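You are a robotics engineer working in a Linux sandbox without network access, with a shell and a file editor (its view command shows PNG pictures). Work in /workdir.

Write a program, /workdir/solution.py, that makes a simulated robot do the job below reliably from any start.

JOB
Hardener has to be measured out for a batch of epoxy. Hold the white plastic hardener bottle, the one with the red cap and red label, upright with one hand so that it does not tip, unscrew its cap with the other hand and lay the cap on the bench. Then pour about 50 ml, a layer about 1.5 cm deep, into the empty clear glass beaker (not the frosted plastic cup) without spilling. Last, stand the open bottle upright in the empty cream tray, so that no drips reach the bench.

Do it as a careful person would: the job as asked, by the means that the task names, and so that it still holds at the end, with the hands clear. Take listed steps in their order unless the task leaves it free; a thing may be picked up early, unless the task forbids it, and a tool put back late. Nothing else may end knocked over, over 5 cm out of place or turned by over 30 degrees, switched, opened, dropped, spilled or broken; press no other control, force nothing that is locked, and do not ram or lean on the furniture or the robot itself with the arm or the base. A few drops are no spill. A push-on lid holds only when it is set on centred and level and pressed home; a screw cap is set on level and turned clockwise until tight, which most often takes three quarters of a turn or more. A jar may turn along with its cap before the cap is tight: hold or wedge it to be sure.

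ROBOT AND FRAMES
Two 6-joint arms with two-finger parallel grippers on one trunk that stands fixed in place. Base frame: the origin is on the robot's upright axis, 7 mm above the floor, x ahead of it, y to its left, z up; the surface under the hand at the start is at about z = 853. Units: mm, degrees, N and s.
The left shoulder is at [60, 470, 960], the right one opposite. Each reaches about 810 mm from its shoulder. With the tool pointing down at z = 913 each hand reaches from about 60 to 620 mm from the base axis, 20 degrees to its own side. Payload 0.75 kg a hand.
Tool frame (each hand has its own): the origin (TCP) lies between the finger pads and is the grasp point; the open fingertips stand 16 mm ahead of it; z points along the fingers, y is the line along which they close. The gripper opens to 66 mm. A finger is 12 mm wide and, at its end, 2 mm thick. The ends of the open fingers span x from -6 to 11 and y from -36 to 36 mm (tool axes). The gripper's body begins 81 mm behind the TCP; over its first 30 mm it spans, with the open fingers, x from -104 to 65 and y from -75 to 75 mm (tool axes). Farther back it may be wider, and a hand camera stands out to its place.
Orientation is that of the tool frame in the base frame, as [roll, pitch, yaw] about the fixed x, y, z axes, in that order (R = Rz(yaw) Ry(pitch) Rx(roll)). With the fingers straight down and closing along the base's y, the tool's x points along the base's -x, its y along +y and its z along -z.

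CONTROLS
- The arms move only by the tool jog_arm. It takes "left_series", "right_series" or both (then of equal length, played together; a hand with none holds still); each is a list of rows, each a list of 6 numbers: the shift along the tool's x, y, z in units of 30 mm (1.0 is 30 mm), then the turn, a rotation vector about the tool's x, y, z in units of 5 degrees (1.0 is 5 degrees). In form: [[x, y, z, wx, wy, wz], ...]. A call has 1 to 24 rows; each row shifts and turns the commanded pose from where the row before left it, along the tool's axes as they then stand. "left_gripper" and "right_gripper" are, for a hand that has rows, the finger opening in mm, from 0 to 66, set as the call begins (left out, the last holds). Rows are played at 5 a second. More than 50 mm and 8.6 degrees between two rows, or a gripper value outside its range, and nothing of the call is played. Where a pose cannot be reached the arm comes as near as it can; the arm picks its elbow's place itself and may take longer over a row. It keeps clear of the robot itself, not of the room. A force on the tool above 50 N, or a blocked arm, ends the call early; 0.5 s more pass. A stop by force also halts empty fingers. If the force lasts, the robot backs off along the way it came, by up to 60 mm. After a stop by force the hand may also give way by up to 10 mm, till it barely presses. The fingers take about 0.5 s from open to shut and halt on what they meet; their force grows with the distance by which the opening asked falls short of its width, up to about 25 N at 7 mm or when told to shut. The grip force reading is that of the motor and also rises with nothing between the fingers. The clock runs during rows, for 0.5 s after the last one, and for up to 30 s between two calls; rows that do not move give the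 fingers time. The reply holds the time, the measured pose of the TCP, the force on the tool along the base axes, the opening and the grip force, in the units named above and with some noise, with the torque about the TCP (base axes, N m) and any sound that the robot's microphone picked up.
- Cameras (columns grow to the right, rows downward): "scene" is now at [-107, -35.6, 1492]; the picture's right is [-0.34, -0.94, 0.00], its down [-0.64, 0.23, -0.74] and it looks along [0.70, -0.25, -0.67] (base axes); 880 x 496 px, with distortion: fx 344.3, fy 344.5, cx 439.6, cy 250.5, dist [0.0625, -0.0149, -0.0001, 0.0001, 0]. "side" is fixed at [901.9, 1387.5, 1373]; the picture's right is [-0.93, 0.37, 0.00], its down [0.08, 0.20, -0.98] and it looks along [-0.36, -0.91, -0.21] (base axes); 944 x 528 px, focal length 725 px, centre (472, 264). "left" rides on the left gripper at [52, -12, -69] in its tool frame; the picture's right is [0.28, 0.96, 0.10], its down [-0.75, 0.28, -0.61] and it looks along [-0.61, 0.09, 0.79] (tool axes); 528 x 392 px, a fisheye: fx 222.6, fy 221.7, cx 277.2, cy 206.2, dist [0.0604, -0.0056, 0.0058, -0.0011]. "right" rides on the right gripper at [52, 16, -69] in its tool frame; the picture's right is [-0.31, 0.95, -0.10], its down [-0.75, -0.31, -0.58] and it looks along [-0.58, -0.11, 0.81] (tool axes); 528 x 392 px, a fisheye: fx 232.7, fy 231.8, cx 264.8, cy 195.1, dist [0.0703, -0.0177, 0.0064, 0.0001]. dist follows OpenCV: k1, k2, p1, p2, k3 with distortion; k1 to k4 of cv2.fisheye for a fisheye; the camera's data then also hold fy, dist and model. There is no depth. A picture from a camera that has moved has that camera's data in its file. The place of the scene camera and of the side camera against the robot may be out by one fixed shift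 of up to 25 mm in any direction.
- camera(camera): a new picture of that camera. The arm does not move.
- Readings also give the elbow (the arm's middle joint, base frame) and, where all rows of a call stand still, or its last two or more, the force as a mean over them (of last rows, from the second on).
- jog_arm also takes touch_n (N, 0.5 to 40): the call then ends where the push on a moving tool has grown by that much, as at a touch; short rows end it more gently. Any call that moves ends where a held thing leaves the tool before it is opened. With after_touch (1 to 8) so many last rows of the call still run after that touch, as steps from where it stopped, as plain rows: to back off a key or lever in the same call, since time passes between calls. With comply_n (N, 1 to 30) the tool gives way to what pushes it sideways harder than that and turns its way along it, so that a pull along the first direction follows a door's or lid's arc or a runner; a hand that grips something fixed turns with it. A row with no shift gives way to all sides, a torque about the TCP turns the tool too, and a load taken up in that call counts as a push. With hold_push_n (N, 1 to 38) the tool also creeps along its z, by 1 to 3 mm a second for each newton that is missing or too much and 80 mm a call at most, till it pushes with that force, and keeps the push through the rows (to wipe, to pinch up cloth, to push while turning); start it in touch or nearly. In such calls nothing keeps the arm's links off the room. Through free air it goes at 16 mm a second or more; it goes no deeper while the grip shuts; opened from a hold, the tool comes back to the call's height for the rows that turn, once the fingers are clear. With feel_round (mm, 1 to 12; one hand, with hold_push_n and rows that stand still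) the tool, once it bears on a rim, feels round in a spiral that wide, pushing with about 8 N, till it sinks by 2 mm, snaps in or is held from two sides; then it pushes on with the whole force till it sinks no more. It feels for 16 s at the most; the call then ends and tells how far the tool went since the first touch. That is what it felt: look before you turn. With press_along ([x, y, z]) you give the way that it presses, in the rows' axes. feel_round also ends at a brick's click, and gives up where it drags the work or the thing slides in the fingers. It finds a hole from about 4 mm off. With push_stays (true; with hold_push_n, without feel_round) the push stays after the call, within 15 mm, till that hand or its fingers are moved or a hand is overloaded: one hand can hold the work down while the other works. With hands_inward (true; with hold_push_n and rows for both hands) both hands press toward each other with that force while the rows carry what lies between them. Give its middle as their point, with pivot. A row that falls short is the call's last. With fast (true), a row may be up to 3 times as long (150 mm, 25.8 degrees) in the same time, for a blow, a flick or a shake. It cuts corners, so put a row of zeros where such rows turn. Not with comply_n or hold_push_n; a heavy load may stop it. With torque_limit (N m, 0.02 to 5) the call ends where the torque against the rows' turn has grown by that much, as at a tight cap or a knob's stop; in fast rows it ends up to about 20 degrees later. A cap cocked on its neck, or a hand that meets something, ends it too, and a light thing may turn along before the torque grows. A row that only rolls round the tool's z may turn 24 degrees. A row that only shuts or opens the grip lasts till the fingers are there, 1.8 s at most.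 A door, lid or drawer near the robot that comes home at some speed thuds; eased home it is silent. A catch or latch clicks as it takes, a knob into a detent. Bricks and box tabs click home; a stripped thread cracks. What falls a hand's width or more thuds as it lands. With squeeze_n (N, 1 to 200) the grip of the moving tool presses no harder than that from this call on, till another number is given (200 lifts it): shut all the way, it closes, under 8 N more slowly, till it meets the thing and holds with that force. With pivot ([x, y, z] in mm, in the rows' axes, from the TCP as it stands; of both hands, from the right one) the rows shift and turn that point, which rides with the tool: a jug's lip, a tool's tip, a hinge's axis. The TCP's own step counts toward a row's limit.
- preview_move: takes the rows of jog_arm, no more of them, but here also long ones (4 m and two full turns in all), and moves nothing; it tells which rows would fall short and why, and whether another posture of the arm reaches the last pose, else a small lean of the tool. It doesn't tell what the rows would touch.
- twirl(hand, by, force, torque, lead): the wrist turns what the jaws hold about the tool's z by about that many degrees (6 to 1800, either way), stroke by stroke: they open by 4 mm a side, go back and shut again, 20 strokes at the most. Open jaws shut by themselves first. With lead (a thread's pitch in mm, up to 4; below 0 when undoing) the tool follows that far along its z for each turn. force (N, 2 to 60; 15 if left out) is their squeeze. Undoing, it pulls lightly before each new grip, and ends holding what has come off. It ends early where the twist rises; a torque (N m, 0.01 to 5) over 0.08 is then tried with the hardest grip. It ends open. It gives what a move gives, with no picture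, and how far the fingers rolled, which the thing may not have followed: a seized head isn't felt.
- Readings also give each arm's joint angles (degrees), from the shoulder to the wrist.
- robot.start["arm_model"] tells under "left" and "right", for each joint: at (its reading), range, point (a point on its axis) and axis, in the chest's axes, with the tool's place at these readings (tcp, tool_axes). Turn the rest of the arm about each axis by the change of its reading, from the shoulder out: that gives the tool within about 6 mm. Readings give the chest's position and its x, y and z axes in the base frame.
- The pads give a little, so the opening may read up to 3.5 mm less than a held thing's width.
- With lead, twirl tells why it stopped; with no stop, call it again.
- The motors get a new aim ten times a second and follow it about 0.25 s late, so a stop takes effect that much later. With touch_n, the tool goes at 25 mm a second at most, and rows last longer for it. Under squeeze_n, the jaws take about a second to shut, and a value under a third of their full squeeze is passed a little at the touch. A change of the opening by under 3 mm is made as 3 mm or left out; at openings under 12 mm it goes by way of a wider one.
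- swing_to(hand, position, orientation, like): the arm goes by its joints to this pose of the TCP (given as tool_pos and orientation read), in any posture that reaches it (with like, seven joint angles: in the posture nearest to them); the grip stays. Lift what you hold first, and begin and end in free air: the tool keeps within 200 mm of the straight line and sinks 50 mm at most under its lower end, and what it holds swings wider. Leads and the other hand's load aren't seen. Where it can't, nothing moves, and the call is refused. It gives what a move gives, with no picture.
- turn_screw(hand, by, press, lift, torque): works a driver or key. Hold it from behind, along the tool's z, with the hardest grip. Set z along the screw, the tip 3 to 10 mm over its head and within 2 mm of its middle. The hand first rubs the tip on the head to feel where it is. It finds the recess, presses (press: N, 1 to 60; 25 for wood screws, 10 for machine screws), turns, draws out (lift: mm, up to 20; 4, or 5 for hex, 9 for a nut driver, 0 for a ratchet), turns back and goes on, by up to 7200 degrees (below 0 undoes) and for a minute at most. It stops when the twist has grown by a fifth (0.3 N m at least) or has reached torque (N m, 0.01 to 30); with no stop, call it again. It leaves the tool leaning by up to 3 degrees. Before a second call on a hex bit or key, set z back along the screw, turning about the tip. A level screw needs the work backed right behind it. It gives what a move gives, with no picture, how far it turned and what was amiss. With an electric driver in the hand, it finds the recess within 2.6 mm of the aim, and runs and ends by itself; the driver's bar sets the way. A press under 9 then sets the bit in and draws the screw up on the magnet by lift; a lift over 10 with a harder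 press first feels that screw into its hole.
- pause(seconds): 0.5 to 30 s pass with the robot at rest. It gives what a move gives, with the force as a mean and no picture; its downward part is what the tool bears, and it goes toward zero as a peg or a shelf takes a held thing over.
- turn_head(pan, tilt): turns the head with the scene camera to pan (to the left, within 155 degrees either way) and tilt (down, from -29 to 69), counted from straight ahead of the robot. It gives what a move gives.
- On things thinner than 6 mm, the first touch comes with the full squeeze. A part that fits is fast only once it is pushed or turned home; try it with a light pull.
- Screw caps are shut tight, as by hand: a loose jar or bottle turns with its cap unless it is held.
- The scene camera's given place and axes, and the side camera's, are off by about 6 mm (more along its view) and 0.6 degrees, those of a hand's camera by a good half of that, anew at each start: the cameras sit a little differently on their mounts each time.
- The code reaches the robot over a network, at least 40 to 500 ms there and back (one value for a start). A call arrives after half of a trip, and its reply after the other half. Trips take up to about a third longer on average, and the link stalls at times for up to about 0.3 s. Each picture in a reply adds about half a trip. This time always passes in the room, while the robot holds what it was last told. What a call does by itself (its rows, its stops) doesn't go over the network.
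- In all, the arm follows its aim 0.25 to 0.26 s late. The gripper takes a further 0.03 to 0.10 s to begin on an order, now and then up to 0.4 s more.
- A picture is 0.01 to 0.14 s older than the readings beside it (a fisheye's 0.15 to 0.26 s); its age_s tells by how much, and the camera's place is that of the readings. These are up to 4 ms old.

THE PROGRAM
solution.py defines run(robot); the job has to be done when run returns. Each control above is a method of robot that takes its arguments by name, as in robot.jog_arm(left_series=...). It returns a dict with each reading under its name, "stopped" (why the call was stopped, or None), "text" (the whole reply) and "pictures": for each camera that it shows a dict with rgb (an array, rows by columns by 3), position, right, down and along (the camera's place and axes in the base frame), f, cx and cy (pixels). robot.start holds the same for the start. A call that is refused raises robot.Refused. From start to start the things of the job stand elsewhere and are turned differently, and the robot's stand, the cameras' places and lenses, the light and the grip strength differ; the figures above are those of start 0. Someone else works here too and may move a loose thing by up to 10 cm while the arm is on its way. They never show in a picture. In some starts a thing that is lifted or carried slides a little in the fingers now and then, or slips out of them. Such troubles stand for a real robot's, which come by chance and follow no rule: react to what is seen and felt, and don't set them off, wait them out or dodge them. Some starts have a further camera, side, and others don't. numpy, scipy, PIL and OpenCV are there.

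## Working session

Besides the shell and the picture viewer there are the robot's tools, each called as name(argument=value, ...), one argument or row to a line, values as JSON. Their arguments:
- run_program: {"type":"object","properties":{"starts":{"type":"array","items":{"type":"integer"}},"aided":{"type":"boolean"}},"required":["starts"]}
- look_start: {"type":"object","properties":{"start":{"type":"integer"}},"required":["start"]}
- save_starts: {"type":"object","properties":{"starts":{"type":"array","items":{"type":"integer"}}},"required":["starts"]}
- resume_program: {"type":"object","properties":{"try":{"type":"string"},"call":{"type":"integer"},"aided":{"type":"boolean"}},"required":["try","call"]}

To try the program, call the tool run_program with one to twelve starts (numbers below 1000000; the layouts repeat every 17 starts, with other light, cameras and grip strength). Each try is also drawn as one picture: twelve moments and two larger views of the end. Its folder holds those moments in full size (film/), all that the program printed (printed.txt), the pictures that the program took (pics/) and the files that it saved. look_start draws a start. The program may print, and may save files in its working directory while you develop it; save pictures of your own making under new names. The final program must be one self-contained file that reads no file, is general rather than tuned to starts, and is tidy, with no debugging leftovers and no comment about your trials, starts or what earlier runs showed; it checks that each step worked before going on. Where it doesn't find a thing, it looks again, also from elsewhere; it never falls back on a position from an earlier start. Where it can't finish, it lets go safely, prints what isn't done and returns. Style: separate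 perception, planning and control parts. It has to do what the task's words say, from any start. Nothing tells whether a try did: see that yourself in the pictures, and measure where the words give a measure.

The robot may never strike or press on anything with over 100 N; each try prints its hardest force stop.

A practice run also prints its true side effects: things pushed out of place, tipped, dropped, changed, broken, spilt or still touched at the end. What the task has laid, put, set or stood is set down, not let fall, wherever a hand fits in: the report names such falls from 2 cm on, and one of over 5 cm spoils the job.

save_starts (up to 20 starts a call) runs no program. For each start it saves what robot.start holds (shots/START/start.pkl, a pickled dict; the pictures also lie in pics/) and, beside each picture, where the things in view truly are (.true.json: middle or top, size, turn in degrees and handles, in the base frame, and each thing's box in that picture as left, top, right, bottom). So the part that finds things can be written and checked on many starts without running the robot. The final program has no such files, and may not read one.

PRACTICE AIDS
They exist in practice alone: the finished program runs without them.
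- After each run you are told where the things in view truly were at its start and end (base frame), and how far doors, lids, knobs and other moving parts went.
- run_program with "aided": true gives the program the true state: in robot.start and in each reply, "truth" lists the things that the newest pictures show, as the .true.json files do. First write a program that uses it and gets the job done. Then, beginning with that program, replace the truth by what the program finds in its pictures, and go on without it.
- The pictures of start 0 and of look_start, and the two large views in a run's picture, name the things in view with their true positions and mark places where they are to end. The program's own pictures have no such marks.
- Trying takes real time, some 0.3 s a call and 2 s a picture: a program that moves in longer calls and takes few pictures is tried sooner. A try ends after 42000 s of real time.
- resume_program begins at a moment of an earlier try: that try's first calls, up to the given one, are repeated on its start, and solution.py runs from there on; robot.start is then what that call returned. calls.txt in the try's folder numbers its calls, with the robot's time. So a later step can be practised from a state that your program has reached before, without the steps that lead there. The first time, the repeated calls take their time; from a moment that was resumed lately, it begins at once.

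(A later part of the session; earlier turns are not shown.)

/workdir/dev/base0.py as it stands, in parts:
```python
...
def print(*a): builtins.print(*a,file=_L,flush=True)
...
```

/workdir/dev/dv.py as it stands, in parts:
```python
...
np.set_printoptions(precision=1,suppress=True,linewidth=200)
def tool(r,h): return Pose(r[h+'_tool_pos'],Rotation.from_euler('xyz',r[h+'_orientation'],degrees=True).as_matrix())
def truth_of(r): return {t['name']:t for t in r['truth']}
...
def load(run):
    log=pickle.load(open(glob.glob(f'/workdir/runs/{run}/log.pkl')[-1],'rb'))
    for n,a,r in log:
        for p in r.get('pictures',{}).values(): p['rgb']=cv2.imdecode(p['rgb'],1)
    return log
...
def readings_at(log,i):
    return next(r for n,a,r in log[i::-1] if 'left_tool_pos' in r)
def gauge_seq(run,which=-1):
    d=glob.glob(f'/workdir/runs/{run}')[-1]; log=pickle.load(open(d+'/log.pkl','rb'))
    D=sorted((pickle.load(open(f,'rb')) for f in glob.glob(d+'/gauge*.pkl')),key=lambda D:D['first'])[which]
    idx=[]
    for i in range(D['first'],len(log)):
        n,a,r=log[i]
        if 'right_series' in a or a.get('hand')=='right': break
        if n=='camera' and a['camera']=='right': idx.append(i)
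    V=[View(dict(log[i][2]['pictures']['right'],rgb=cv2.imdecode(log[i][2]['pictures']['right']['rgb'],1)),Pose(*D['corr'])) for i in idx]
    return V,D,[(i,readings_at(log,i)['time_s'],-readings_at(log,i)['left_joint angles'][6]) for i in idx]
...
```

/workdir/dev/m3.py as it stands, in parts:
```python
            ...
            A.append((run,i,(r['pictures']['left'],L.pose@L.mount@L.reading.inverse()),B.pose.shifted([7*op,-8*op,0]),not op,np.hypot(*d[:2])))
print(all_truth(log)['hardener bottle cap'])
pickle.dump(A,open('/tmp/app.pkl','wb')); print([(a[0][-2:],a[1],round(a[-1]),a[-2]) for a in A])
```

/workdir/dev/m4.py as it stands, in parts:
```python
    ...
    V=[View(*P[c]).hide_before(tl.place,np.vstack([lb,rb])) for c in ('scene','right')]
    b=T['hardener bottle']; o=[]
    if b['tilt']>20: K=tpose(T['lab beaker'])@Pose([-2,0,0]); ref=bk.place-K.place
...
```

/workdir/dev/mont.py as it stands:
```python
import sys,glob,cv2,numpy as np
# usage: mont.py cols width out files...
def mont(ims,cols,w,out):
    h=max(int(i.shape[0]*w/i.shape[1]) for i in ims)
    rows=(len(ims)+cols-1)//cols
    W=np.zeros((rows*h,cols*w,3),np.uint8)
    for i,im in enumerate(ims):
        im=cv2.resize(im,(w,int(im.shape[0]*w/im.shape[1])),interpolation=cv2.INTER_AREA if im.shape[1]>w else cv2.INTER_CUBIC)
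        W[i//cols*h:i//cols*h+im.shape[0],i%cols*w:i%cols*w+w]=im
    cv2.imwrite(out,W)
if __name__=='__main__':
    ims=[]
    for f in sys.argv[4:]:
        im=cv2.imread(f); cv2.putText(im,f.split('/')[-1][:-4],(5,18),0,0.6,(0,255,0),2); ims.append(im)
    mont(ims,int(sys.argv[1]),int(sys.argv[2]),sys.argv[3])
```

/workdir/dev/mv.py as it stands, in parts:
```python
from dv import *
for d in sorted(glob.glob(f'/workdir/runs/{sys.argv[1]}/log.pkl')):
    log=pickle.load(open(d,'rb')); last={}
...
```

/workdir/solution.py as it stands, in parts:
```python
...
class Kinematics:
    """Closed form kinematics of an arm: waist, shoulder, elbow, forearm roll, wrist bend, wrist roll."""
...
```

View /workdir/runs/013_start59/film.png

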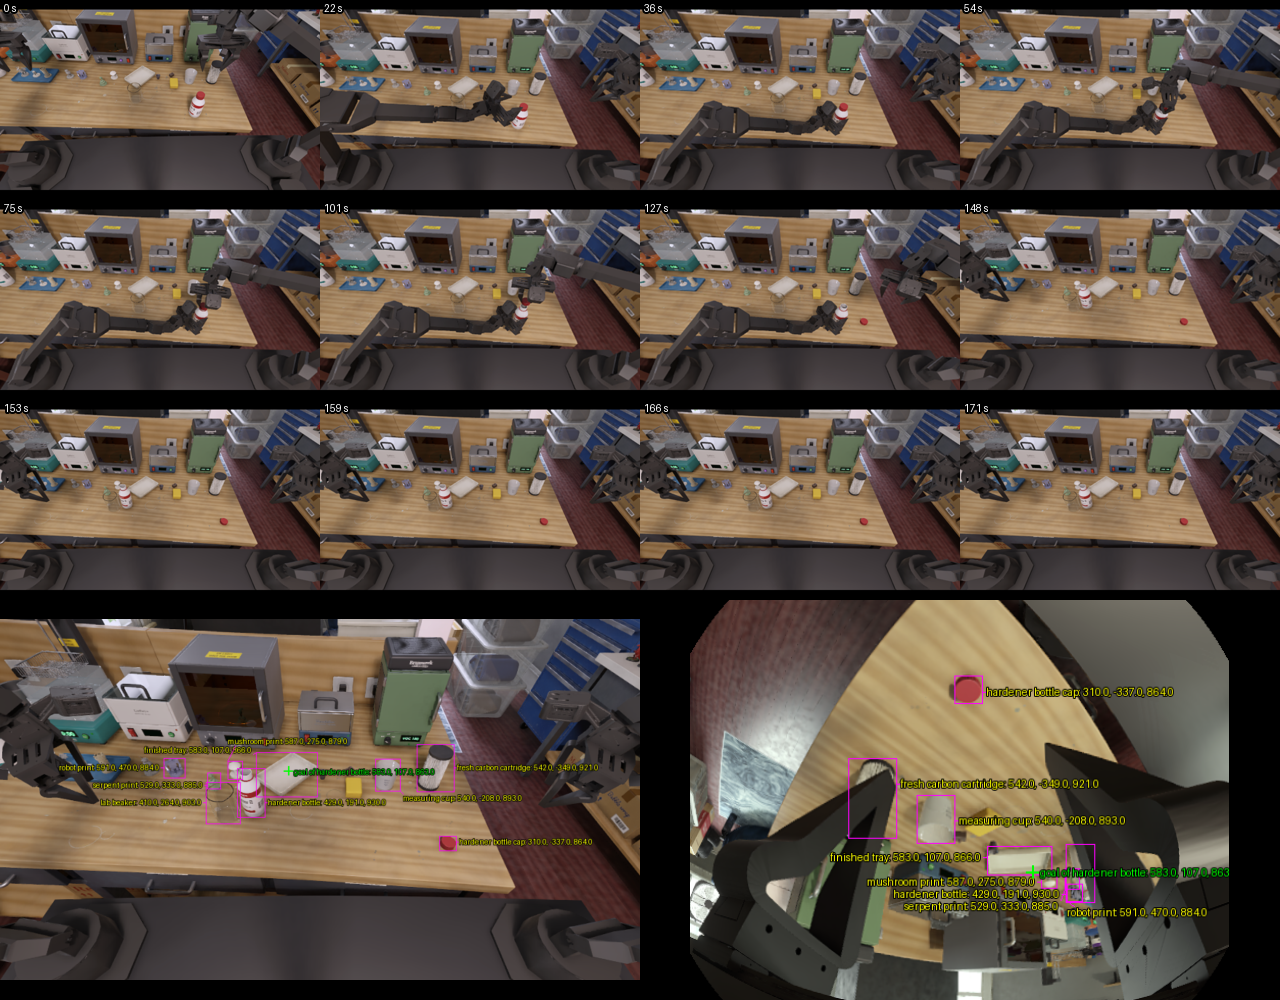

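```bash
cd /workdir/dev; cat > cl.py <<'E'
from dv import *
log=pickle.load(open(glob.glob(f'/workdir/runs/{sys.argv[1]}/log.pkl')[-1],'rb'))
for i in range(int(sys.argv[2]),min(len(log),int(sys.argv[3])+1)):
    n,a,r=log[i]; T={t['name']:t for t in r.get('truth') or []}
    d=' '.join(f'{k}={len(v) if k.endswith("series") else np.round(v,1) if not isinstance(v,str) else v}' for k,v in a.items() if k not in('like','orientation'))
    o=f'{i} {n} {d}'
    if 'time_s' in r and n!='camera':
        h='right' if 'right_series' in a or a.get('hand')=='right' else 'left'
        o+=f" t={r['time_s']} {r[h+'_tool_pos']} w={r[h+'_gripper_width']} gf={r[h+'_grip_force']} F={r[h+'_force']}"
    for k in ('hardener bottle','hardener bottle cap'):
        if k in T and n!='camera': o+=f" |{k[-3:]} {T[k]['centre']} t{T[k]['tilt']}"
    if r.get('stopped'): o+=' STOP '+r['stopped'][:70]
    for k in r:
        if 'sound' in k or 'heard' in k: o+=f' {k}:{r[k]}'
    print(o.replace('.0,',',').replace('.0]',']').replace(', ',' '))
E
python3 cl.py 013_start59 86 95; python3 - <<'E'
import pickle
log=pickle.load(open('/workdir/runs/013_start59/log.pkl','rb'))
print(log[90][2]['text'][:1500])
E
echo; ./lg 013_start61 | grep -v "  learn"| head -60
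```

```text
86 swing_to hand=right position=[ 243.3 -402.1 1129.8] t=129.5 [247.2 -401.1 1126.1] w=65.8 gf=0.0 F=[9.4 4.8 6] |tle [296 -197 930] t0 |cap [310 -337 864] t0
87 camera camera=scene
88 camera camera=scene
89 jog_arm left_series=12 t=134.4 [296.3 -201.6 999.9] w=25.2 gf=33.0 F=[-0.8 1.1 -9.2] |tle [296 -193 936] t1 |cap [310 -337 864] t0
90 jog_arm left_series=24 t=140.0 [411 98.1 1058.6] w=25.0 gf=31.9 F=[8.4 -13.9 -5.9] |tle [407 107 977] t1 |cap [310 -337 864] t0
91 jog_arm left_series=8 t=142.3 [439.9 176.2 1071.7] w=25.0 gf=31.5 F=[9.3 -13.1 -3.9] |tle [435 184 989] t1 |cap [310 -337 864] t0
92 jog_arm left_series=4 left_gripper=66.0 squeeze_n=200 t=144.0 [439.8 177.2 1073.6] w=66.0 gf=0.0 F=[9.1 -7.7 -3.3] |tle [429 191 930] t0 |cap [310 -337 864] t0
93 swing_to hand=left position=[ 247.3  400.8 1138.7] t=147.3 [249.3 399.8 1130.6] w=66.0 gf=0.1 F=[0.8 -1.9 -9.4] |tle [429 191 930] t0 |cap [310 -337 864] t0
94 turn_head pan=0 tilt=48 t=148.4 [249.1 400 1130.8] w=66.0 gf=0.1 F=[1.2 -1.6 -9.6] |tle [429 191 930] t0 |cap [310 -337 864] t0
95 camera camera=scene
time_s: 140.0
left_tool_pos: [411.0, 98.1, 1058.6]
left_orientation: [150.3, 77.1, 117.5]
left_force: [8.4, -13.9, -5.9]
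left_wrist_torque: [-0.07, -0.29, 0.15]
left_gripper_width: 25.0
left_grip_force: 31.9
left_joint angles: [55.3, 2.3, 0.0, 119.9, 50.8, -29.9, -48.5]
left_elbow: [101.2, 411.0, 1257.0]
right_tool_pos: [246.7, -401.3, 1126.2]
right_orientation: [-178.5, 11.7, -127.2]
right_force: [8.3, 3.9, 5.1]
right_wrist_torque: [0.01, -0.41, -0.07]
right_gripper_width: 65.8
right_grip_force: 0.1
right_joint angles: [14.0, -35.4, 0.0, 109.4, 6.2, 95.9, -37.5]
right_elbow: [-62.0, -500.2, 1239.0]
left joints allow a turn about the tool's z of: [120.0, -220.0]
chest position: [-0.1, 0.0, 960.0]
chest axes: [[1.0, 0.0, 0.0], [0.0, 1.0, 0.0], [0.0, 0.0, 1.0]]
head pan, tilt: [0.1, 48.1]

# None
 learn left 0.6 moved [-12.3 -10.6 1.2] [-2.2 1.2 3.3] chi 1.7
 learn right 0.56 moved [ -8.5 -14.3 -2.1] [-2. -0.1 1.1] chi 1.2
# STATE 8 t=5.5 | T b [503 -299 937] yaw 107 tilt 0 foot 863 cap [503 -299 1006] 107 0
 plan to work on the bottle 5.9
relocate [ 499.2 -305.9 859.6] [ 359.2 -205.9 859.6]
 plan to move the bottle 0.1
 learn right 0.61 moved [ 3.1 6.2 -1.3] [ 0. -0.2 -0. ] chi 2
 learn right 0.9 moved [ 0.9 0.5 -1.3] [-0. 0.1 -0. ] chi 1.4
 learn right 0.88 moved [ 0.3 -0.3 -0.8] [ 0. 0.1 -0. ] chi 1.1
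 learn right 0.87 moved [-0.2 0. -0.6] [-0.1 0.1 0. ] chi 0.9
 inspect bottle 0.7 tcp in thing [ 0.1 0.4 152.3] axis [ -0.1 0.1 -57.3] slid [ 0.1 1.2 -0.3] 0.1
held 34.4 | T b [503 -300 937] yaw 107 tilt 0 foot 863 cap [503 -300 1006] 107 0
 plan to carry the bottle 1.3
 STOP 28 jog_arm stopped in row 5 (right hand): the held thing left the tool; the commanded pose is now the measured one
SETBACK 29 the right hand was stopped: stopped in row 5 (right hand): the held thing left the tool; the commanded pose is now the measured one | T b [505 -300 937] yaw 10
# STATE 28 t=39.6
 plan to work on the bottle 5.9
relocate [ 500.6 -305.6 859.6] [ 360.6 -205.6 859.6]
 plan to move the bottle 0
 learn right 0.62 moved [-0.9 0.9 1.2] [ 0.1 -0. -0. ] chi 0.7
 learn right 0.9 moved [ 0.7 0.3 -0.3] [-0. -0.1 0. ] chi 0.8
 learn right 0.88 moved [-0.3 0.2 -0.1] [ 0. 0.1 -0. ] chi 0.7
 learn right 0.85 moved [-0.1 -0.1 -0.4] [-0. -0. 0.] chi 0.7
 inspect bottle 0.78 tcp in thing [ 0.1 0.7 152.2] axis [ -0.1 -0.1 -57.3] slid [-0.3 -0.1 0.2] 0
held 34.4 | T b [506 -300 937] yaw 106 tilt 0 foot 863 cap [506 -300 1006] 106 0
 plan to carry the bottle 1.6
 STOP 51 jog_arm stopped in row 10 (right hand): the held thing left the tool; the commanded pose is now the measured one
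SETBACK 52 the right hand was stopped: stopped in row 10 (right hand): the held thing left the tool; the commanded pose is now the measured one | T b [438 -253 937] yaw 1
# STATE 51 t=70.6
 plan to work on the bottle 5.1
relocate [ 434.1 -259.9 859.6] [ 354.1 -199.9 859.6]
 plan to move the bottle 0
 learn right 0.38 moved [ 0.8 -2.2 1.1] [-0. -0.1 0.3] chi 0.8
 learn right 0.88 moved [0.6 0.6 0. ] [ 0.1 0. -0.2] chi 0.7
 learn right 0.87 moved [-0.4 0.1 -0.5] [0.1 0. 0. ] chi 0.4
 learn right 0.84 moved [ 0.3 -0.3 -0.4] [-0.2 0.1 -0. ] chi 0.5
 inspect bottle 0.72 tcp in thing [ 0.6 0.3 147.6] axis [ 0.4 -0.1 -57.3] slid [-0.1 0.7 -0.6] 0.1
held 34.4 | T b [438 -253 937] yaw 115 tilt 0 foot 863 cap [438 -253 1006] 115 0
 plan to carry the bottle 0.6
 STOP 74 jog_arm stopped in row 9 (right hand): the held thing left the tool; the commanded pose is now the measured one
SETBACK 75 the right hand was stopped: stopped in row 9 (right hand): the held thing left the tool; the commanded pose is now the measured one | T b [374 -209 937] yaw 12
# STATE 74 t=101.3
 plan to work on the bottle 0.8
 plan to hold the bottle 0.8
 learn left 0.74 moved [10.4 5.4 -4.8] [ 0.3 -0.3 0.5] chi 2.1
SETBACK 82 swing_to was refused: it found no way there; nothing moved | T b [374 -209 937] yaw 126 tilt 0 foot 863 cap [374 -209 1006] 126 0
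# STATE 81 t=111.9
 plan to work on the bottle 0.7
 plan to hold the bottle 0.7
 learn left 0.72 moved [1. 2.5 0.9] [ 0. -0. -0.1] chi 1.5
 learn left 0.73 moved [-2.6 -5.1 -2.7] [-0.9 -0.3 -0.4] chi 2.1
 learn left 0.74 moved [-0.4 -0.1 0.1] [-0.2 0. 0.1] chi 1.6
 learn left 0.69 moved [-0.3 -0.6 -0.5] [ 0.3 -0. -0.1] chi 1.2
 learn left 0.59 moved [-0.3 -0.5 -0.2] [0. 0. 0.1] chi 1.2
 inspect bottle 0.6 tcp in thing [ 1.3 -4. 84.2] axis [-56.5 -0.1 -9.7] slid [ 0.3 -0.5 0.5] 0.1
held 55.7 | T b [373 -209 937] yaw 126 tilt 0 foot 863 cap [373 -209 1006] 126 0
 plan to the cap 4.2
 learn right 0.76 moved [ 0.5 -1.2 1.3] [-0. -0. -0.2] chi 1.2
 learn right 0.63 moved [ 0.1 0. -1.3] [0.2 0.5 0.1] chi 1.3
```

```bash
cd /workdir/dev; python3 cl.py 013_start61 25 29; python3 cl.py 013_start61 49 52;  python3 cl.py 013_start61 72 82; ./lg 013_start61 | grep -v "  learn\|stroke"| tail -32; python3 - <<'E'
import pickle
log=pickle.load(open('/workdir/runs/013_start61/log.pkl','rb'))
for i in (28,51,74): print([l for l in log[i][2]['text'].split('\n') if not l.startswith(('left','right_','chest','head','time'))])
E
```

```text
25 jog_arm right_series=4 right_gripper=0.0 squeeze_n=6 t=35.2 [502.3 -299.5 1015.4] w=35.3 gf=4.7 F=[7.9 2.1 0] |tle [503 -300 937] t0 |cap [503 -300 1006] t0
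26 jog_arm right_series=4 right_gripper=0.0 squeeze_n=200 t=36.5 [502.3 -299.5 1015.4] w=34.4 gf=24.7 F=[7.3 1.8 0] |tle [503 -300 937] t0 |cap [503 -300 1006] t0
27 camera camera=right
28 jog_arm right_series=5 t=39.6 [503.8 -298.6 1044.5] w=0.0 gf=17.7 F=[12.8 5.6 7.7] |tle [505 -300 937] t0 |cap [505 -300 1006] t0 STOP stopped in row 5 (right hand): the held thing left the tool; the comma
29 jog_arm right_series=4 right_gripper=66.0 squeeze_n=200 t=41.4 [503.8 -298.7 1044.3] w=66.1 gf=0.1 F=[5.6 2.7 2.5] |tle [505 -300 937] t0 |cap [505 -300 1006] t0
49 camera camera=right
50 jog_arm right_series=5 t=67.6 [505.5 -299.1 1042.2] w=34.4 gf=24.2 F=[-20.9 -7.9 -11.6] |tle [506 -299 964] t0 |cap [506 -300 1034] t0
51 jog_arm right_series=15 t=70.6 [406.9 -229.1 1043.6] w=0.0 gf=19.7 F=[-1.5 -2 -1.7] |tle [438 -253 937] t0 |cap [438 -253 1006] t0 STOP stopped in row 10 (right hand): the held thing left the tool; the comm
52 jog_arm right_series=4 right_gripper=66.0 squeeze_n=200 t=72.6 [407.2 -229.1 1043.6] w=65.8 gf=0.1 F=[-1.4 -1.5 -0.2] |tle [438 -253 937] t0 |cap [438 -253 1006] t0
72 camera camera=right
73 jog_arm right_series=5 t=98.5 [437 -251.7 1037.7] w=34.4 gf=24.5 F=[-1.2 -0.2 -10.1] |tle [438 -253 964] t1 |cap [438 -253 1034] t1
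74 jog_arm right_series=9 t=101.3 [357.6 -192.2 1038.5] w=0.0 gf=19.5 F=[4.9 3.6 3.8] |tle [374 -209 937] t0 |cap [374 -209 1006] t0 STOP stopped in row 9 (right hand): the held thing left the tool; the comma
75 jog_arm right_series=4 right_gripper=66.0 squeeze_n=200 t=103.5 [357.8 -192 1038.5] w=65.8 gf=0.0 F=[5.3 5.3 5.1] |tle [374 -209 937] t0 |cap [374 -209 1006] t0
76 jog_arm right_series=12 t=106.4 [318.8 -226.7 1126] w=65.8 gf=0.1 F=[8.4 9 4.4] |tle [374 -209 937] t0 |cap [374 -209 1006] t0
77 swing_to hand=right position=[ 251.4 -388.7 1136.4] t=107.8 [254 -388.1 1133.3] w=65.8 gf=0.0 F=[8.8 3 9.8] |tle [374 -209 937] t0 |cap [374 -209 1006] t0
78 turn_head pan=0 tilt=48 t=108.9 [250.7 399.4 1130.7] w=66.1 gf=0.1 F=[-0.6 1.3 -2.4] |tle [374 -209 937] t0 |cap [374 -209 1006] t0
79 camera camera=scene
80 swing_to hand=left position=[ 345.9  -74.6 1099.3] t=111.9 [345.6 -71.9 1088.3] w=66.1 gf=0.1 F=[-11.5 19.8 -8.5] |tle [374 -209 937] t0 |cap [374 -209 1006] t0
81 camera camera=left
82 jog_arm left_series=4 left_gripper=66.0 squeeze_n=200 t=114.0 [345.8 -72.2 1088.6] w=66.1 gf=0.1 F=[-11.2 20.2 -8.7] |tle [374 -209 937] t0 |cap [374 -209 1006] t0
carried [526.2 -3.5 990.5] [ 1.7 1.5 -3.6] [-50.4 27.9 77.2 -80.4 -17.8 80.1] | T b [536 2 1067] yaw 171 tilt 2 foot 992 cap [366 -355 871] -78 0
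 learn right 0.67 moved [-1.7 3.3 -0.3] [-1. 1.4 0.5] chi 1.7
 learn right 0.56 moved [-1.3 0.1 -3. ] [ 0.5 0.1 -0.1] chi 2.1
 inspect bottle 0.66 tcp in thing [ 1.4 -4.2 84.3] axis [-56.5 -0.2 -9.7] slid [-0.3 -0.1 0.4] 0
 learn left 0.52 moved [ 4.3 1. -0.5] [1.5 0.7 1.1] chi 1
aim [ 7.2 5.6 43.3] rel [ 59.3 68. 206. ] | T b [542 10 1069] yaw 155 tilt 49 foot 992 cap [366 -355 871] -78 0 rel [ 59.3 70.6 206. ]
 inspect bottle 0.66 tcp in thing [ 1.5 -4.3 84.3] axis [-56.4 -0.2 -9.8] slid [ 0.1 -0.1 -0. ] 0.2
 learn left 0.5 moved [-2. -0.2 1.5] [-1.1 0.4 -0.2] chi 0.6
aim [-4.2 -0.9 1.1] rel [ 48.3 61. 163.2] | T b [533 3 1026] yaw 154 tilt 48 foot 948 cap [366 -355 871] -78 0 rel [ 50.3 63.6 163. ]
GAUGE 180
 inspect bottle 0.68 tcp in thing [ 1.2 -3.8 83.8] axis [-56.4 -0.4 -10. ] slid [-0.3 0.5 -0.5] 0.3
 learn left 0.54 moved [-0.1 -0.2 -1.2] [-0.3 -0.2 -0.7] chi 0.5
aim [-4.6 -2.1 19.5] rel [ 49.6 60.8 161.2] | T b [534 4 1025] yaw 147 tilt 63 foot 958 cap [366 -355 871] -78 0 rel [ 51.3 64.6 162. ]
 inspect bottle 0.67 tcp in thing [ 1.8 -4.2 84.7] axis [-56.5 -0.1 -9.7] slid [ 0.7 -0.4 0.9] 0.4
 learn left 0.54 moved [ 1.7 -0. -0.6] [-0.6 -0. -0.6] chi 0.7
aim [ 3.6 1. -2.2] rel [ 57.3 64.1 140. ] | T b [540 7 1004] yaw 148 tilt 64 foot 939 cap [366 -355 871] -78 0 rel [ 57.3 67.6 141. ]
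 inspect bottle 0.7 tcp in thing [ 1.5 -4.2 84.4] axis [-56.5 -0.1 -9.8] slid [-0.4 -0. -0.2] 0.1
 learn left 0.53 moved [-0.6 -0.4 0.3] [ 0.3 -0.1 0.2] chi 0.5
aim [-1. -1.5 0.7] rel [ 52.6 61.8 143.2] | T b [536 5 1007] yaw 148 tilt 65 foot 943 cap [366 -355 871] -78 0 rel [ 53.3 65.6 144. ]
POURED 13 82.32805738080371
POURED 13.75 82.93323635275401
# STATE 300 t=329.8
 plan to the tray 2
 plan to watch the tray 4.8
 learn right 0.68 moved [ 0. -1.1 4. ] [-0.7 -0.1 0. ] chi 1.9
 inspect bottle 0.63 tcp in thing [ 1.2 -4. 83.9] axis [-56.5 -0.5 -9.7] slid [-0.2 0.3 -0.5] 0.4
carried [447.8 132.4 906.4] [ 0.4 1.1 -2.7] [-59.6 19.2 110.7 -74.5 -59.6 52.9] | T b [453 140 986] yaw -158 tilt 2 foot 911 cap [366 -355 871] -78 0 intray [-5.1 -3.9 49
 inspect bottle 0.62 tcp in thing [ 1.2 -4. 83.9] axis [-56.5 -0.4 -9.8] slid [-0. 0. -0.] 0.1
 learn left 0.54 moved [-2.1 3.1 2.7] [-0.2 0.2 0.1] chi 0.7
tray place [0. 0. 4.] now [ 4.4 2.3 49.7] | T b [453 140 986] yaw -158 tilt 2 foot 911 cap [366 -355 871] -78 0 intray [-5.1 -3.9 49. ]
set down bottle [449.7 129. 863.6] | T b [456 135 941] yaw -158 tilt 2 foot 866 cap [366 -355 871] -78 0 intray [-0. -1. 4.]
left bottle [452.5 133.4 863.6] | T b [458 137 941] yaw -158 tilt 0 foot 867 cap [366 -355 871] -78 0 intray [-2. 1. 4.]
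["right joints allow a turn about the tool's z of: [170.0, -170.0]", 'stopped in row 5 (right hand): the held thing left the tool; the commanded pose is now the measured one']
["right joints allow a turn about the tool's z of: [170.0, -170.0]", 'stopped in row 10 (right hand): the held thing left the tool; the commanded pose is now the measured one']
["right joints allow a turn about the tool's z of: [170.0, -170.0]", 'stopped in row 9 (right hand): the held thing left the tool; the commanded pose is now the measured one']
```

```bash
cd /workdir/dev; grep -n -B12 -A6 "STOP" ../runs/013_start53/dev.txt | grep -v "SAG\|track" | cut -c1-200; for s in 53 54 55 56 57 58 59 60 61 62 63 64; do echo -n "$s: "; grep inspect ../runs/013_start$s/dev.txt | sed 's/.*inspect \([a-z]*\) \([0-9.]*\).*slid \[\(.*\)\] \(.*\)/\1 \2 \3 \4/' | awk '{d=sqrt($3*$3+$4*$4+$5*$5); if (d>2||$6>1.5||$2<0.45) printf "%s(%s) %.1f/%.1f  ", $1,$2,d,$6}'; echo; done
```

```text
100-left cap [ 354.3 -335.7  872.3] | T b [452.0, -202.0, 926.0] yaw -164.0 tilt 0 foot 852.0 cap [369.0, -344.0, 860.0] 4.0 0
101-# STATE 80 t=116.7
103-  search bottle [(0.61, [440.0, -195.0, 872.0], False), (0.2, [538.0, -235.0, 872.0], False), (0.21, [516.0, -250.0, 872.0], False), (0.26, [390.0, -178.0, 872.0], False), (0.0, [461.0, -136.0, 87
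108-  plan to the beaker 6.8
109-  plan to watch the beaker 4.6
111:  STOP 83 jog_arm stopped in row 6 (left hand): the force on the tool passed its limit at 50 N (the readings are from after the stop); the commanded pose is now the measured one
112-SETBACK 84 the left hand was stopped: stopped in row 6 (left hand): the force on the tool passed its limit at 50 N (the readings are from after the stop); the commanded pose is now the measured on
113-# STATE 83 t=124.0
53: bottle(0.49) 3.4/1.2  bottle(0.64) 3.4/0.7  
54: bottle(0.43) 7.6/3.1  bottle(0.41) 0.3/0.2  bottle(0.47) 3.2/1.7  bottle(0.71) 4.8/1.6  bottle(0.69) 6.1/2.1  
55: cap(0.84) 2.5/2.4  
56: cap(0.89) 2.4/3.1  
57: 
58: 
59: cap(0.8) 3.2/0.6  
60: bottle(0.63) 4.9/2.9  
61: bottle(0.5) 3.4/1.3  cap(0.89) 4.6/1.0  bottle(0.65) 3.2/1.1  
62: cap(0.86) 2.2/4.8  bottle(0.68) 2.7/1.4  
63: cap(0.77) 4.1/0.3  
64: 
```

```bash
cd /workdir/dev; grep -n "SETBACK" ../runs/01[12]_start51/dev.txt | cut -c1-200; python3 cl.py 012_start51 78 90 | grep -v camera; echo; python3 cl.py 013_start53 20 92 | grep -v "camera\|right_series\|hand=right"; grep SAG ../runs/013_start53/dev.txt | grep left | head -12
```

```text
../runs/011_start51/dev.txt:96:SETBACK 81 the left hand was stopped: stopped in row 16 (left hand): the held thing left the tool; the commanded pose is now the measured one | T b [381.0, -147.0, 927.0
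../runs/011_start51/dev.txt:134:SETBACK 101 something on the bench has been moved | T b [381.0, -147.0, 927.0] yaw 28.0 tilt 0 foot 853.0 cap [363.0, -290.0, 861.0] -157.0 0
../runs/011_start51/dev.txt:294:SETBACK 231 the left hand met no surface | T b [381.0, -147.0, 927.0] yaw 28.0 tilt 0 foot 853.0 cap [363.0, -290.0, 861.0] -157.0 0
../runs/011_start51/dev.txt:341:SETBACK 260 the beaker is not where it stood | T b [381.0, -147.0, 927.0] yaw 28.0 tilt 0 foot 853.0 cap [363.0, -290.0, 861.0] -157.0 0
../runs/012_start51/dev.txt:126:SETBACK 94 the left hand was stopped: stopped in row 15 (left hand): the held thing left the tool; the commanded pose is now the measured one | T b [371.0, -140.0, 927.
78 jog_arm right_series=16 t=110.8 [379.4 -272.8 904] w=34.3 gf=33.2 F=[2.8 3.4 5.5] |tle [364 -132 927] t1 |cap [380 -274 885] t1
79 jog_arm right_series=4 t=112.2 [379.2 -273.1 893.6] w=34.3 gf=33.0 F=[1.3 1.2 6.5] |tle [364 -132 927] t1 |cap [380 -273 875] t0
80 jog_arm right_series=2 t=113.1 [379.8 -272.4 889.6] w=34.3 gf=32.8 F=[3.4 0.4 6.3] |tle [364 -132 927] t1 |cap [381 -273 871] t0
81 jog_arm right_series=2 t=114.1 [379.6 -272.4 887.8] w=34.3 gf=33.1 F=[1.8 0.6 5.3] |tle [364 -132 927] t1 |cap [380 -273 869] t0
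82 jog_arm right_series=2 t=115.0 [378.7 -272.6 885.1] w=34.3 gf=32.2 F=[1.9 0.2 5.9] |tle [364 -132 927] t1 |cap [379 -272 866] t0
83 jog_arm right_series=2 t=116.0 [378.5 -272.5 883] w=34.3 gf=33.0 F=[1.9 0.6 6.3] |tle [364 -132 927] t1 |cap [379 -273 864] t0
84 jog_arm right_series=2 t=117.0 [378.3 -272.7 880.3] w=34.3 gf=32.8 F=[3.5 0.5 6.2] |tle [364 -132 927] t1 |cap [379 -273 861] t0
85 jog_arm right_series=2 t=118.0 [379.3 -272.5 879.5] w=34.3 gf=33.3 F=[-2.6 -2.2 8.1] |tle [364 -132 927] t1 |cap [380 -273 861] t0
86 jog_arm right_series=2 t=118.9 [380.1 -272.2 879.5] w=34.3 gf=33.2 F=[-0.3 -1.2 14.1] |tle [364 -131 927] t1 |cap [381 -272 861] t0
87 jog_arm right_series=2 t=119.9 [380 -272.1 879.5] w=34.3 gf=32.8 F=[-0.7 -1.3 6] |tle [364 -131 927] t1 |cap [381 -272 861] t0
88 jog_arm right_series=4 right_gripper=66.0 squeeze_n=200 t=121.4 [380.3 -271.5 879.3] w=65.9 gf=0.0 F=[3.2 1.9 5.5] |tle [364 -132 927] t1 |cap [381 -272 861] t0
89 jog_arm right_series=24 t=126.8 [339.2 -295.4 1081.9] w=65.9 gf=0.0 F=[12.1 7.7 3.6] |tle [364 -132 927] t1 |cap [381 -272 861] t0
90 swing_to hand=right position=[ 239.2 -398.9 1119.2] t=128.6 [241.5 -398.2 1116.8] w=65.9 gf=0.1 F=[7.9 3 6.3] |tle [364 -132 927] t1 |cap [381 -272 861] t0

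21 jog_arm left_series=2 t=32.3 [447.2 -175 931.1] w=66.0 gf=0.0 F=[12.9 -19.9 -11.7] |tle [451 -203 926] t0 |cap [451 -203 995] t0
22 jog_arm left_series=2 t=33.2 [446.9 -174.1 933.9] w=66.0 gf=0.0 F=[13.9 -18.8 -12.6] |tle [451 -203 926] t0 |cap [451 -203 995] t0
23 jog_arm left_series=5 t=34.8 [461.8 -195.3 931.1] w=66.0 gf=0.0 F=[-8.3 13.5 11.8] |tle [451 -203 926] t0 |cap [451 -203 995] t0
25 jog_arm left_series=4 left_gripper=0.0 squeeze_n=6 t=37.4 [462 -195.2 930.6] w=56.2 gf=6.6 F=[-8.4 12.9 10.6] |tle [450 -203 926] t0 |cap [451 -203 995] t0
26 jog_arm left_series=4 left_gripper=0.0 squeeze_n=200 t=38.8 [462.3 -195.3 930.8] w=55.9 gf=32.6 F=[-5.1 8.3 8.8] |tle [451 -203 926] t0 |cap [451 -203 996] t0
82 jog_arm left_series=6 t=122.3 [464 -193.2 931.2] w=55.9 gf=32.0 F=[5.7 -9 -20.1] |tle [453 -200 928] t2 |cap [369 -344 860] t0
83 jog_arm left_series=24 t=124.0 [442.8 -145.5 938] w=55.9 gf=33.2 F=[-10 17.7 2.8] |tle [432 -154 932] t3 |cap [369 -344 860] t0 STOP stopped in row 6 (left hand): the force on the tool passed its limit a
84 turn_head pan=0 tilt=48 t=125.1 [443.2 -146 936.7] w=55.9 gf=31.9 F=[-11.1 18.2 4.3] |tle [432 -154 931] t3 |cap [369 -344 860] t0
87 jog_arm left_series=17 t=131.1 [442.5 -149 1057.3] w=55.9 gf=32.1 F=[1.7 -4.9 -9.9] |tle [434 -155 1055] t3 |cap [369 -344 860] t0
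88 jog_arm left_series=24 t=136.5 [498.6 112.6 1070.3] w=55.9 gf=32.3 F=[-11.1 9 -1.7] |tle [492 102 1063] t1 |cap [369 -344 860] t0
89 jog_arm left_series=2 t=137.5 [499.4 112.8 1071.5] w=55.9 gf=32.1 F=[-11.7 8.7 -2.4] |tle [493 102 1064] t1 |cap [369 -344 860] t0
SAG left 1 15 -64.91 43.65 79.06 -37.52 -27.33 33.39 0.09 -0.26 0.06 0.21 -0.82 -0.23 1.0 1.0 1.0 1.0 -1.0 -1.0 0.11 10.84 7.82 42.97 -11.25 -45.43 66.0 -0.26 -0.29 0.33
SAG left 1 4 -63.7 48.8 68.97 -44.92 -22.25 41.81 0.09 -0.23 -1.19 -1.15 0.2 1.05 1.0 1.0 -1.0 -1.0 1.0 1.0 1.21 5.25 -10.42 -8.45 5.55 9.28 66.0 -0.09 0.63 0.61
SAG left 1 5 -62.96 55.97 54.74 -59.76 -17.01 57.39 0.08 -0.37 -0.92 -0.53 -0.1 0.56 1.0 1.0 -1.0 -1.0 1.0 1.0 0.73 7.12 -14.08 -14.66 4.97 15.49 66.0 -0.38 -0.59 -0.08
SAG left 1 2 -62.94 55.95 55.1 -59.29 -17.44 56.97 0.06 -3.44 0.29 0.58 -0.52 -0.71 1.0 -1.0 1.0 1.0 -1.0 -1.0 -0.01 -0.33 0.66 1.26 -0.41 -1.27 66.0 0.91 -0.0 -2.2
SAG left 1 2 -62.93 55.46 55.58 -59.02 -17.47 56.7 0.02 -3.26 0.11 1.09 -0.46 -1.27 1.0 -1.0 1.0 1.0 -1.0 -1.0 -0.03 -0.32 0.31 0.79 0.02 -0.85 66.0 0.61 0.92 0.58
SAG left 1 5 -62.52 63.34 39.8 -87.82 -14.37 86.23 0.12 -0.39 -0.93 -0.16 0.08 0.38 1.0 1.0 -1.0 -1.0 1.0 1.0 0.51 8.03 -15.87 -29.1 3.18 30.03 66.0 -1.02 -0.46 1.48
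SAG left 1 6 -62.33 63.18 38.58 -102.27 -14.8 101.33 0.09 -4.9 -1.24 -0.83 -0.09 0.93 1.0 -1.0 -1.0 -1.0 -1.0 1.0 0.0 -2.0 -1.35 -15.15 -0.23 15.51 55.9 0.98 1.23 -25.21
SAG left 1 17 -62.97 41.88 54.02 -121.65 -20.46 120.14 0.09 -3.01 -0.12 -0.19 -0.25 0.39 1.0 -1.0 -1.0 -1.0 -1.0 1.0 0.02 -7.24 -9.83 -54.6 -2.47 57.01 55.9 0.63 -0.36 8.91
SAG left 1 26 -45.55 9.77 106.87 -53.2 -23.41 47.85 -0.09 0.07 -0.36 -0.66 -0.45 1.12 1.0 1.0 -1.0 1.0 1.0 -1.0 19.17 0.0 0.0 67.65 6.72 -70.99 55.9 0.73 -0.99 4.73
SAG left 1 8 -45.54 15.15 110.82 -37.74 -30.83 81.09 -0.04 0.04 0.46 -0.48 -0.4 1.29 1.0 1.0 1.0 1.0 -1.0 -1.0 0.04 5.37 3.99 15.29 -7.1 -15.33 55.9 -0.01 -0.26 1.46
SAG left 1 4 -45.52 17.81 111.14 -37.02 -32.68 95.65 -0.06 -0.01 0.65 -0.2 -0.56 1.22 1.0 1.0 1.0 1.0 -1.0 -1.0 -0.01 2.31 0.52 1.09 -1.83 -0.45 55.9 0.65 -0.18 0.56
SAG left 1 6 -45.42 15.85 109.9 -39.69 -30.03 112.11 -0.1 -2.38 -0.22 -0.47 -0.01 1.27 1.0 -1.0 -1.0 -1.0 1.0 -1.0 0.0 -2.42 -1.32 -3.84 3.04 -1.59 55.6 0.72 0.06 -1.38
```

```bash
cd /workdir/dev; python3 cl.py 012_start51 92 95 | grep -v camera; python3 cl.py 011_start51 79 82 | grep -v camera; cat sag2.py; python3 - <<'E'
import glob,numpy as np
np.set_printoptions(precision=1,suppress=True,linewidth=200)
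for f in sorted(glob.glob('/workdir/runs/01[23]_*/dev.txt')):
    o=[]
    for h in ('left','right'):
        R=np.array([[float(x) for x in l.split()[2:]] for l in open(f) if l.startswith('SAG '+h)])
        R=R[R[:,0]==1]; e=np.linalg.norm(R[:,-3:],axis=1)
        o.append(f'{h} n={len(R)} med {np.median(e):.1f} top z {R[np.argsort(-e)[:5],-1]}')
    print(f.split('/')[-2],*o)
E
```

```text
93 jog_arm left_series=16 t=134.5 [369.4 -127.4 1043.9] w=0.0 gf=26.1 F=[0.7 -1.7 1.2] |tle [371 -140 927] t0 |cap [381 -272 861] t0 STOP stopped in row 15 (left hand): the held thing left the tool; the comma
94 jog_arm left_series=4 left_gripper=66.0 squeeze_n=200 t=136.3 [369.3 -127.5 1044] w=65.9 gf=0.1 F=[-1.1 0 0.6] |tle [371 -140 927] t0 |cap [381 -272 861] t0
95 jog_arm left_series=21 t=141.1 [324.1 -68 1194.7] w=65.9 gf=0.0 F=[1.2 0.9 -8.9] |tle [371 -140 927] t0 |cap [381 -272 861] t0
80 jog_arm left_series=16 t=122.7 [373.2 -131.1 1039.8] w=0.0 gf=25.0 F=[0.5 -2 1.1] |tle [381 -147 927] t0 |cap [363 -290 861] t0 STOP stopped in row 16 (left hand): the held thing left the tool; the comma heard:thud
from dv import *
np.set_printoptions(precision=2)
st=pickle.load(open('/workdir/shots/13/start.pkl','rb')); K={h:Kinematics(st,h) for h in ('left','right')}
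R=[]
for n,d in enumerate(sorted(glob.glob(f'/workdir/runs/{sys.argv[1]}/dev.txt'))):
  for m,h in enumerate(('left','right')):
    for l in open(d):
        if l.startswith('SAG '+h+' 1'):
            a=np.array([float(x) for x in l.split()[2:]]); e,w,t=K[h].links(a[2:8]); o=level(a[2]); s=K[h].shoulder
            R.append(np.r_[a,(e-s)@o,(w-e)@o,(t.place-w)@o,2*n+m])
A=np.array(R); q,s,sense,travel,w=A[:,2:8],A[:,8:14],A[:,14:20],A[:,20:26],A[:,26]; r=A[:,27:30]/300; load=(w>50)&(w<58)
im=np.full((800,1500,3),255,np.uint8)
for j,g in ((1,(1.6*r[:,0]+r[:,1]+0.4*r[:,2]+0.15*load*r.sum(1))/3.5),(2,(r[:,1]+0.4*r[:,2]+0.15*load*r[:,1:].sum(1))/2),(4,(r[:,2]+.1)/.9)):
    x0={1:0,2:500,4:1000}[j]
    for y in range(-4,2): cv2.line(im,(x0,200-150*y),(x0+480,200-150*y),(200,200,200) if y else (0,0,0))
    for i in range(len(A)):
        c=((0,0,255) if sense[i,j]>0 else (255,0,0)) if abs(travel[i,j])>1 else ((120,200,255) if sense[i,j]>0 else (255,220,120))
        cv2.circle(im,(int(x0+480*g[i]),int(200-150*s[i,j])),3,c,-1)
    for sg in (-1,1):
        ok=(travel[:,j]*sg>1); X=np.c_[np.ones(len(A)),r,load*r.sum(1)][ok]; c=np.linalg.lstsq(X,s[ok,j],rcond=None)[0]; e=s[ok,j]-X@c
        print(j,sg,ok.sum(),c,s[ok,j].std().round(2),e.std().round(2),np.array([e[A[ok,-1]==k].mean() for k in np.unique(A[ok,-1])]))
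cv2.imwrite('/tmp/a.png',im)
012_start46 left n=20 med 1.6 top z [-9.8 -5.2 -3.4  2.7 -1.9] right n=22 med 1.1 top z [-4.8 -2.5  1.8 -1.9 -0.9]
012_start50 left n=46 med 1.1 top z [-8.8 -3.7 -3.3 -3.1 -2.5] right n=14 med 1.1 top z [-2.9 -1.8  1.1 -1.2  1.4]
012_start51 left n=36 med 1.9 top z [11.7 -6.  -4.5  2.7 -3.6] right n=16 med 1.6 top z [ 2.8 -2.5 -2.4 -1.  -1.4]
012_start52 left n=21 med 1.2 top z [-8.2 -3.3  0.9 -1.7 -1.5] right n=18 med 1.8 top z [ 3.1 -2.6 -1.4  2.6 -1.2]
013_start53 left n=18 med 1.7 top z [-25.2   8.9   4.7   2.    2.6] right n=14 med 1.2 top z [-1.9  0.3  0.4  1.   1.2]
013_start54 left n=17 med 1.7 top z [-6.3 -3.  -1.  -0.8 -0.8] right n=23 med 1.3 top z [-3.6 -3.1 -2.2  2.2 -1.6]
013_start55 left n=21 med 1.2 top z [-7.4  2.5  2.3  2.3 -2.3] right n=12 med 1.1 top z [-1.1  1.4  0.9 -0.3 -0.7]
013_start56 left n=18 med 1.7 top z [-9.8 -0.6  2.2 -0.8  1.2] right n=30 med 1.6 top z [ 6.7 -4.9 -3.8 -4.  -2.5]
013_start57 left n=19 med 1.5 top z [-6.5 -4.3 -3.5  3.2 -2.2] right n=21 med 0.9 top z [-3.7  3.2 -2.7 -1.1  0.8]
013_start58 left n=17 med 1.2 top z [-6.4 -3.5  0.3 -0.7  0.3] right n=13 med 1.4 top z [-1.2  0.3  1.6 -0.2  1.5]
013_start59 left n=8 med 1.4 top z [-6.8 -4.2  1.5 -1.3 -0.6] right n=16 med 1.9 top z [-2.1  1.6 -1.  -1.4 -2.1]
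013_start60 left n=23 med 2.0 top z [-6.9  3.7 -2.4 -1.8  1.7] right n=27 med 1.5 top z [ 4.9 -3.8 -3.   2.4 -1.6]
013_start61 left n=17 med 1.9 top z [-7.6 -3.5 -2.7  2.  -1.7] right n=44 med 1.7 top z [ 9.6  6.5  6.3 -3.1 -2.6]
013_start62 left n=18 med 2.0 top z [-10.3  -5.    3.9  -2.1  -2.7] right n=12 med 1.5 top z [ 2.8  1.7 -1.1 -1.2 -1.9]
013_start63 left n=19 med 1.8 top z [-8.1 -3.3 -1.3  2.5  0.8] right n=33 med 1.9 top z [ 5.5 -4.8 -4.8 -3.  -0.6]
013_start64 left n=19 med 1.9 top z [-7.8 -3.4 -3.   1.9 -0.8] right n=17 med 1.6 top z [ 1.9  0.8 -1.6 -1.1  0.4]
```

```bash
cd /workdir/dev; python3 - <<'E'
from dv import *
log=pickle.load(open('/workdir/runs/013_start53/log.pkl','rb'))
for i in (26,30,40,50,60,70,79,82,83,84,87):
    r=readings_at(log,i); print(i,log[i][0],r['time_s'],r['left_tool_pos'],r['left_joint angles'],r['left_force'],r['left_wrist_torque'],r['left_elbow'])
print(np.round(np.array(log[82][1]['left_series'])*[30,30,30,5,5,5],1)); print(np.round(np.array(log[83][1]['left_series'])[:8]*[30,30,30,5,5,5],1))
print([l for l in log[82][2]['text'].split('\n') if not l.startswith(('left_','right','chest','head','time'))])
K=Kinematics(log[0][2],'left'); print(K.crook,K.upper,K.fore,K.hand,K.limits.T)
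E
./lg 013_start53 | grep "plan\|held\|lift"
```

```text
26 jog_arm 38.8 [462.3, -195.3, 930.8] [62.5, 63.4, 0.0, 39.7, 87.9, -14.4, -86.4] [-5.1, 8.3, 8.8] [0.05, 0.01, 0.37] [195.9, 208.1, 1040.9]
30 camera 42.5 [462.5, -195.2, 930.8] [62.5, 63.4, 0.0, 39.7, 87.9, -14.4, -86.3] [-5.0, 8.6, 9.1] [0.0, -0.01, 0.38] [195.9, 208.1, 1040.9]
40 jog_arm 54.5 [463.2, -194.9, 930.7] [62.4, 63.4, 0.0, 39.7, 87.8, -14.4, -86.3] [-5.4, 9.6, 9.6] [0.09, 0.1, 0.39] [197.1, 208.9, 1041.0]
50 jog_arm 70.1 [463.9, -194.3, 930.6] [62.4, 63.4, 0.0, 39.7, 87.9, -14.4, -86.6] [-5.9, 10.8, 8.9] [0.09, -0.1, 0.15] [197.1, 208.9, 1041.0]
60 jog_arm 86.2 [464.2, -194.1, 930.5] [62.3, 63.4, 0.0, 39.7, 87.9, -14.4, -86.6] [-5.9, 9.7, 9.7] [0.04, -0.12, 0.2] [197.1, 208.9, 1041.0]
70 jog_arm 102.3 [464.1, -194.2, 930.6] [62.3, 63.4, 0.0, 39.7, 87.9, -14.4, -86.6] [-6.6, 9.6, 8.9] [0.08, -0.2, 0.19] [197.1, 208.9, 1041.0]
79 swing_to 116.7 [463.7, -194.5, 930.6] [62.4, 63.5, 0.0, 39.6, 87.9, -14.4, -86.7] [-6.0, 9.1, 9.1] [0.0, -0.11, 0.09] [197.1, 208.9, 1041.0]
82 jog_arm 122.3 [464.0, -193.2, 931.2] [62.3, 63.1, 0.0, 38.6, 102.7, -14.8, -101.8] [5.7, -9.0, -20.1] [-0.09, -0.04, -0.4] [196.9, 209.0, 1043.0]
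83 jog_arm 124.0 [442.8, -145.5, 938.0] [63.0, 49.0, 0.0, 64.9, 66.9, -19.8, -63.3] [-10.0, 17.7, 2.8] [-0.07, -0.28, 0.26] [180.0, 232.9, 1112.0]
84 turn_head 125.1 [443.2, -146.0, 936.7] [63.0, 49.3, 0.0, 64.7, 67.2, -19.7, -63.4] [-11.1, 18.2, 4.3] [-0.07, -0.27, 0.29] [181.0, 232.9, 1110.9]
87 jog_arm 131.1 [442.5, -149.0, 1057.3] [63.0, 41.8, 0.0, 54.1, 121.8, -20.5, -120.3] [1.7, -4.9, -9.9] [-0.16, -0.17, -0.34] [171.0, 252.0, 1144.0]
[[-21.8   1.6  -4.1  -0.   -1.3  -0.2]
 [-21.9   1.5  -3.6  -0.   -1.3  -0.2]
 [ -6.3   0.1  -1.3   0.    0.1  -0. ]
 [ -6.1   1.6  -1.3  -0.4   0.2  -0. ]
 [ -6.2  -0.   -1.3   0.1   0.2  -0. ]
 [  0.    0.    0.    0.    0.    0. ]]
[[  7.    1.6 -12.6  -0.7   0.5   0. ]
 [ -1.1   4.5 -12.2  -0.7  -0.2  -0.1]
 [ -1.5   4.5 -12.2  -0.7  -0.1  -0.1]
 [ -1.8   4.6 -12.1  -0.7  -0.   -0.1]
 [ -2.    4.7 -12.   -0.7  -0.   -0.1]
 [ -2.2   4.9 -12.   -0.7   0.   -0.1]
 [ -2.3   5.  -11.9  -0.7   0.   -0.1]
 [ -2.5   5.2 -11.8  -0.7   0.   -0.1]]
["left joints allow a turn about the tool's z of: [70.0, -280.0]"]
11.22324462677075 305.8983327839496 299.945911790776 199.7157480020041 [[-175. -104.    2. -175. -105. -175.]
 [ 175.   70.  178.  175.  126.  175.]]
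 plan to work on the bottle 3.8
 plan to hold the bottle 3.8
held 55.9 | T b [451 -203 926] yaw -164 tilt 0 foot 852 cap [451 -203 996] -164 0
 plan to the cap 5
lift [ 0.5 -0.1 35.5] [-0.9 -0.4 0.5] 34.5 | T b [453 -202 926] yaw -164 tilt 0 foot 852 cap [454 -201 1034] 16 0
 plan to put the cap down 1.7
 plan to carry the cap 3.7
 plan to the beaker 6.8
 plan to watch the beaker 4.6
 plan to the beaker 4.4
 plan to watch the beaker 4.6
 plan to the tray 1.8
 plan to watch the tray 8
```

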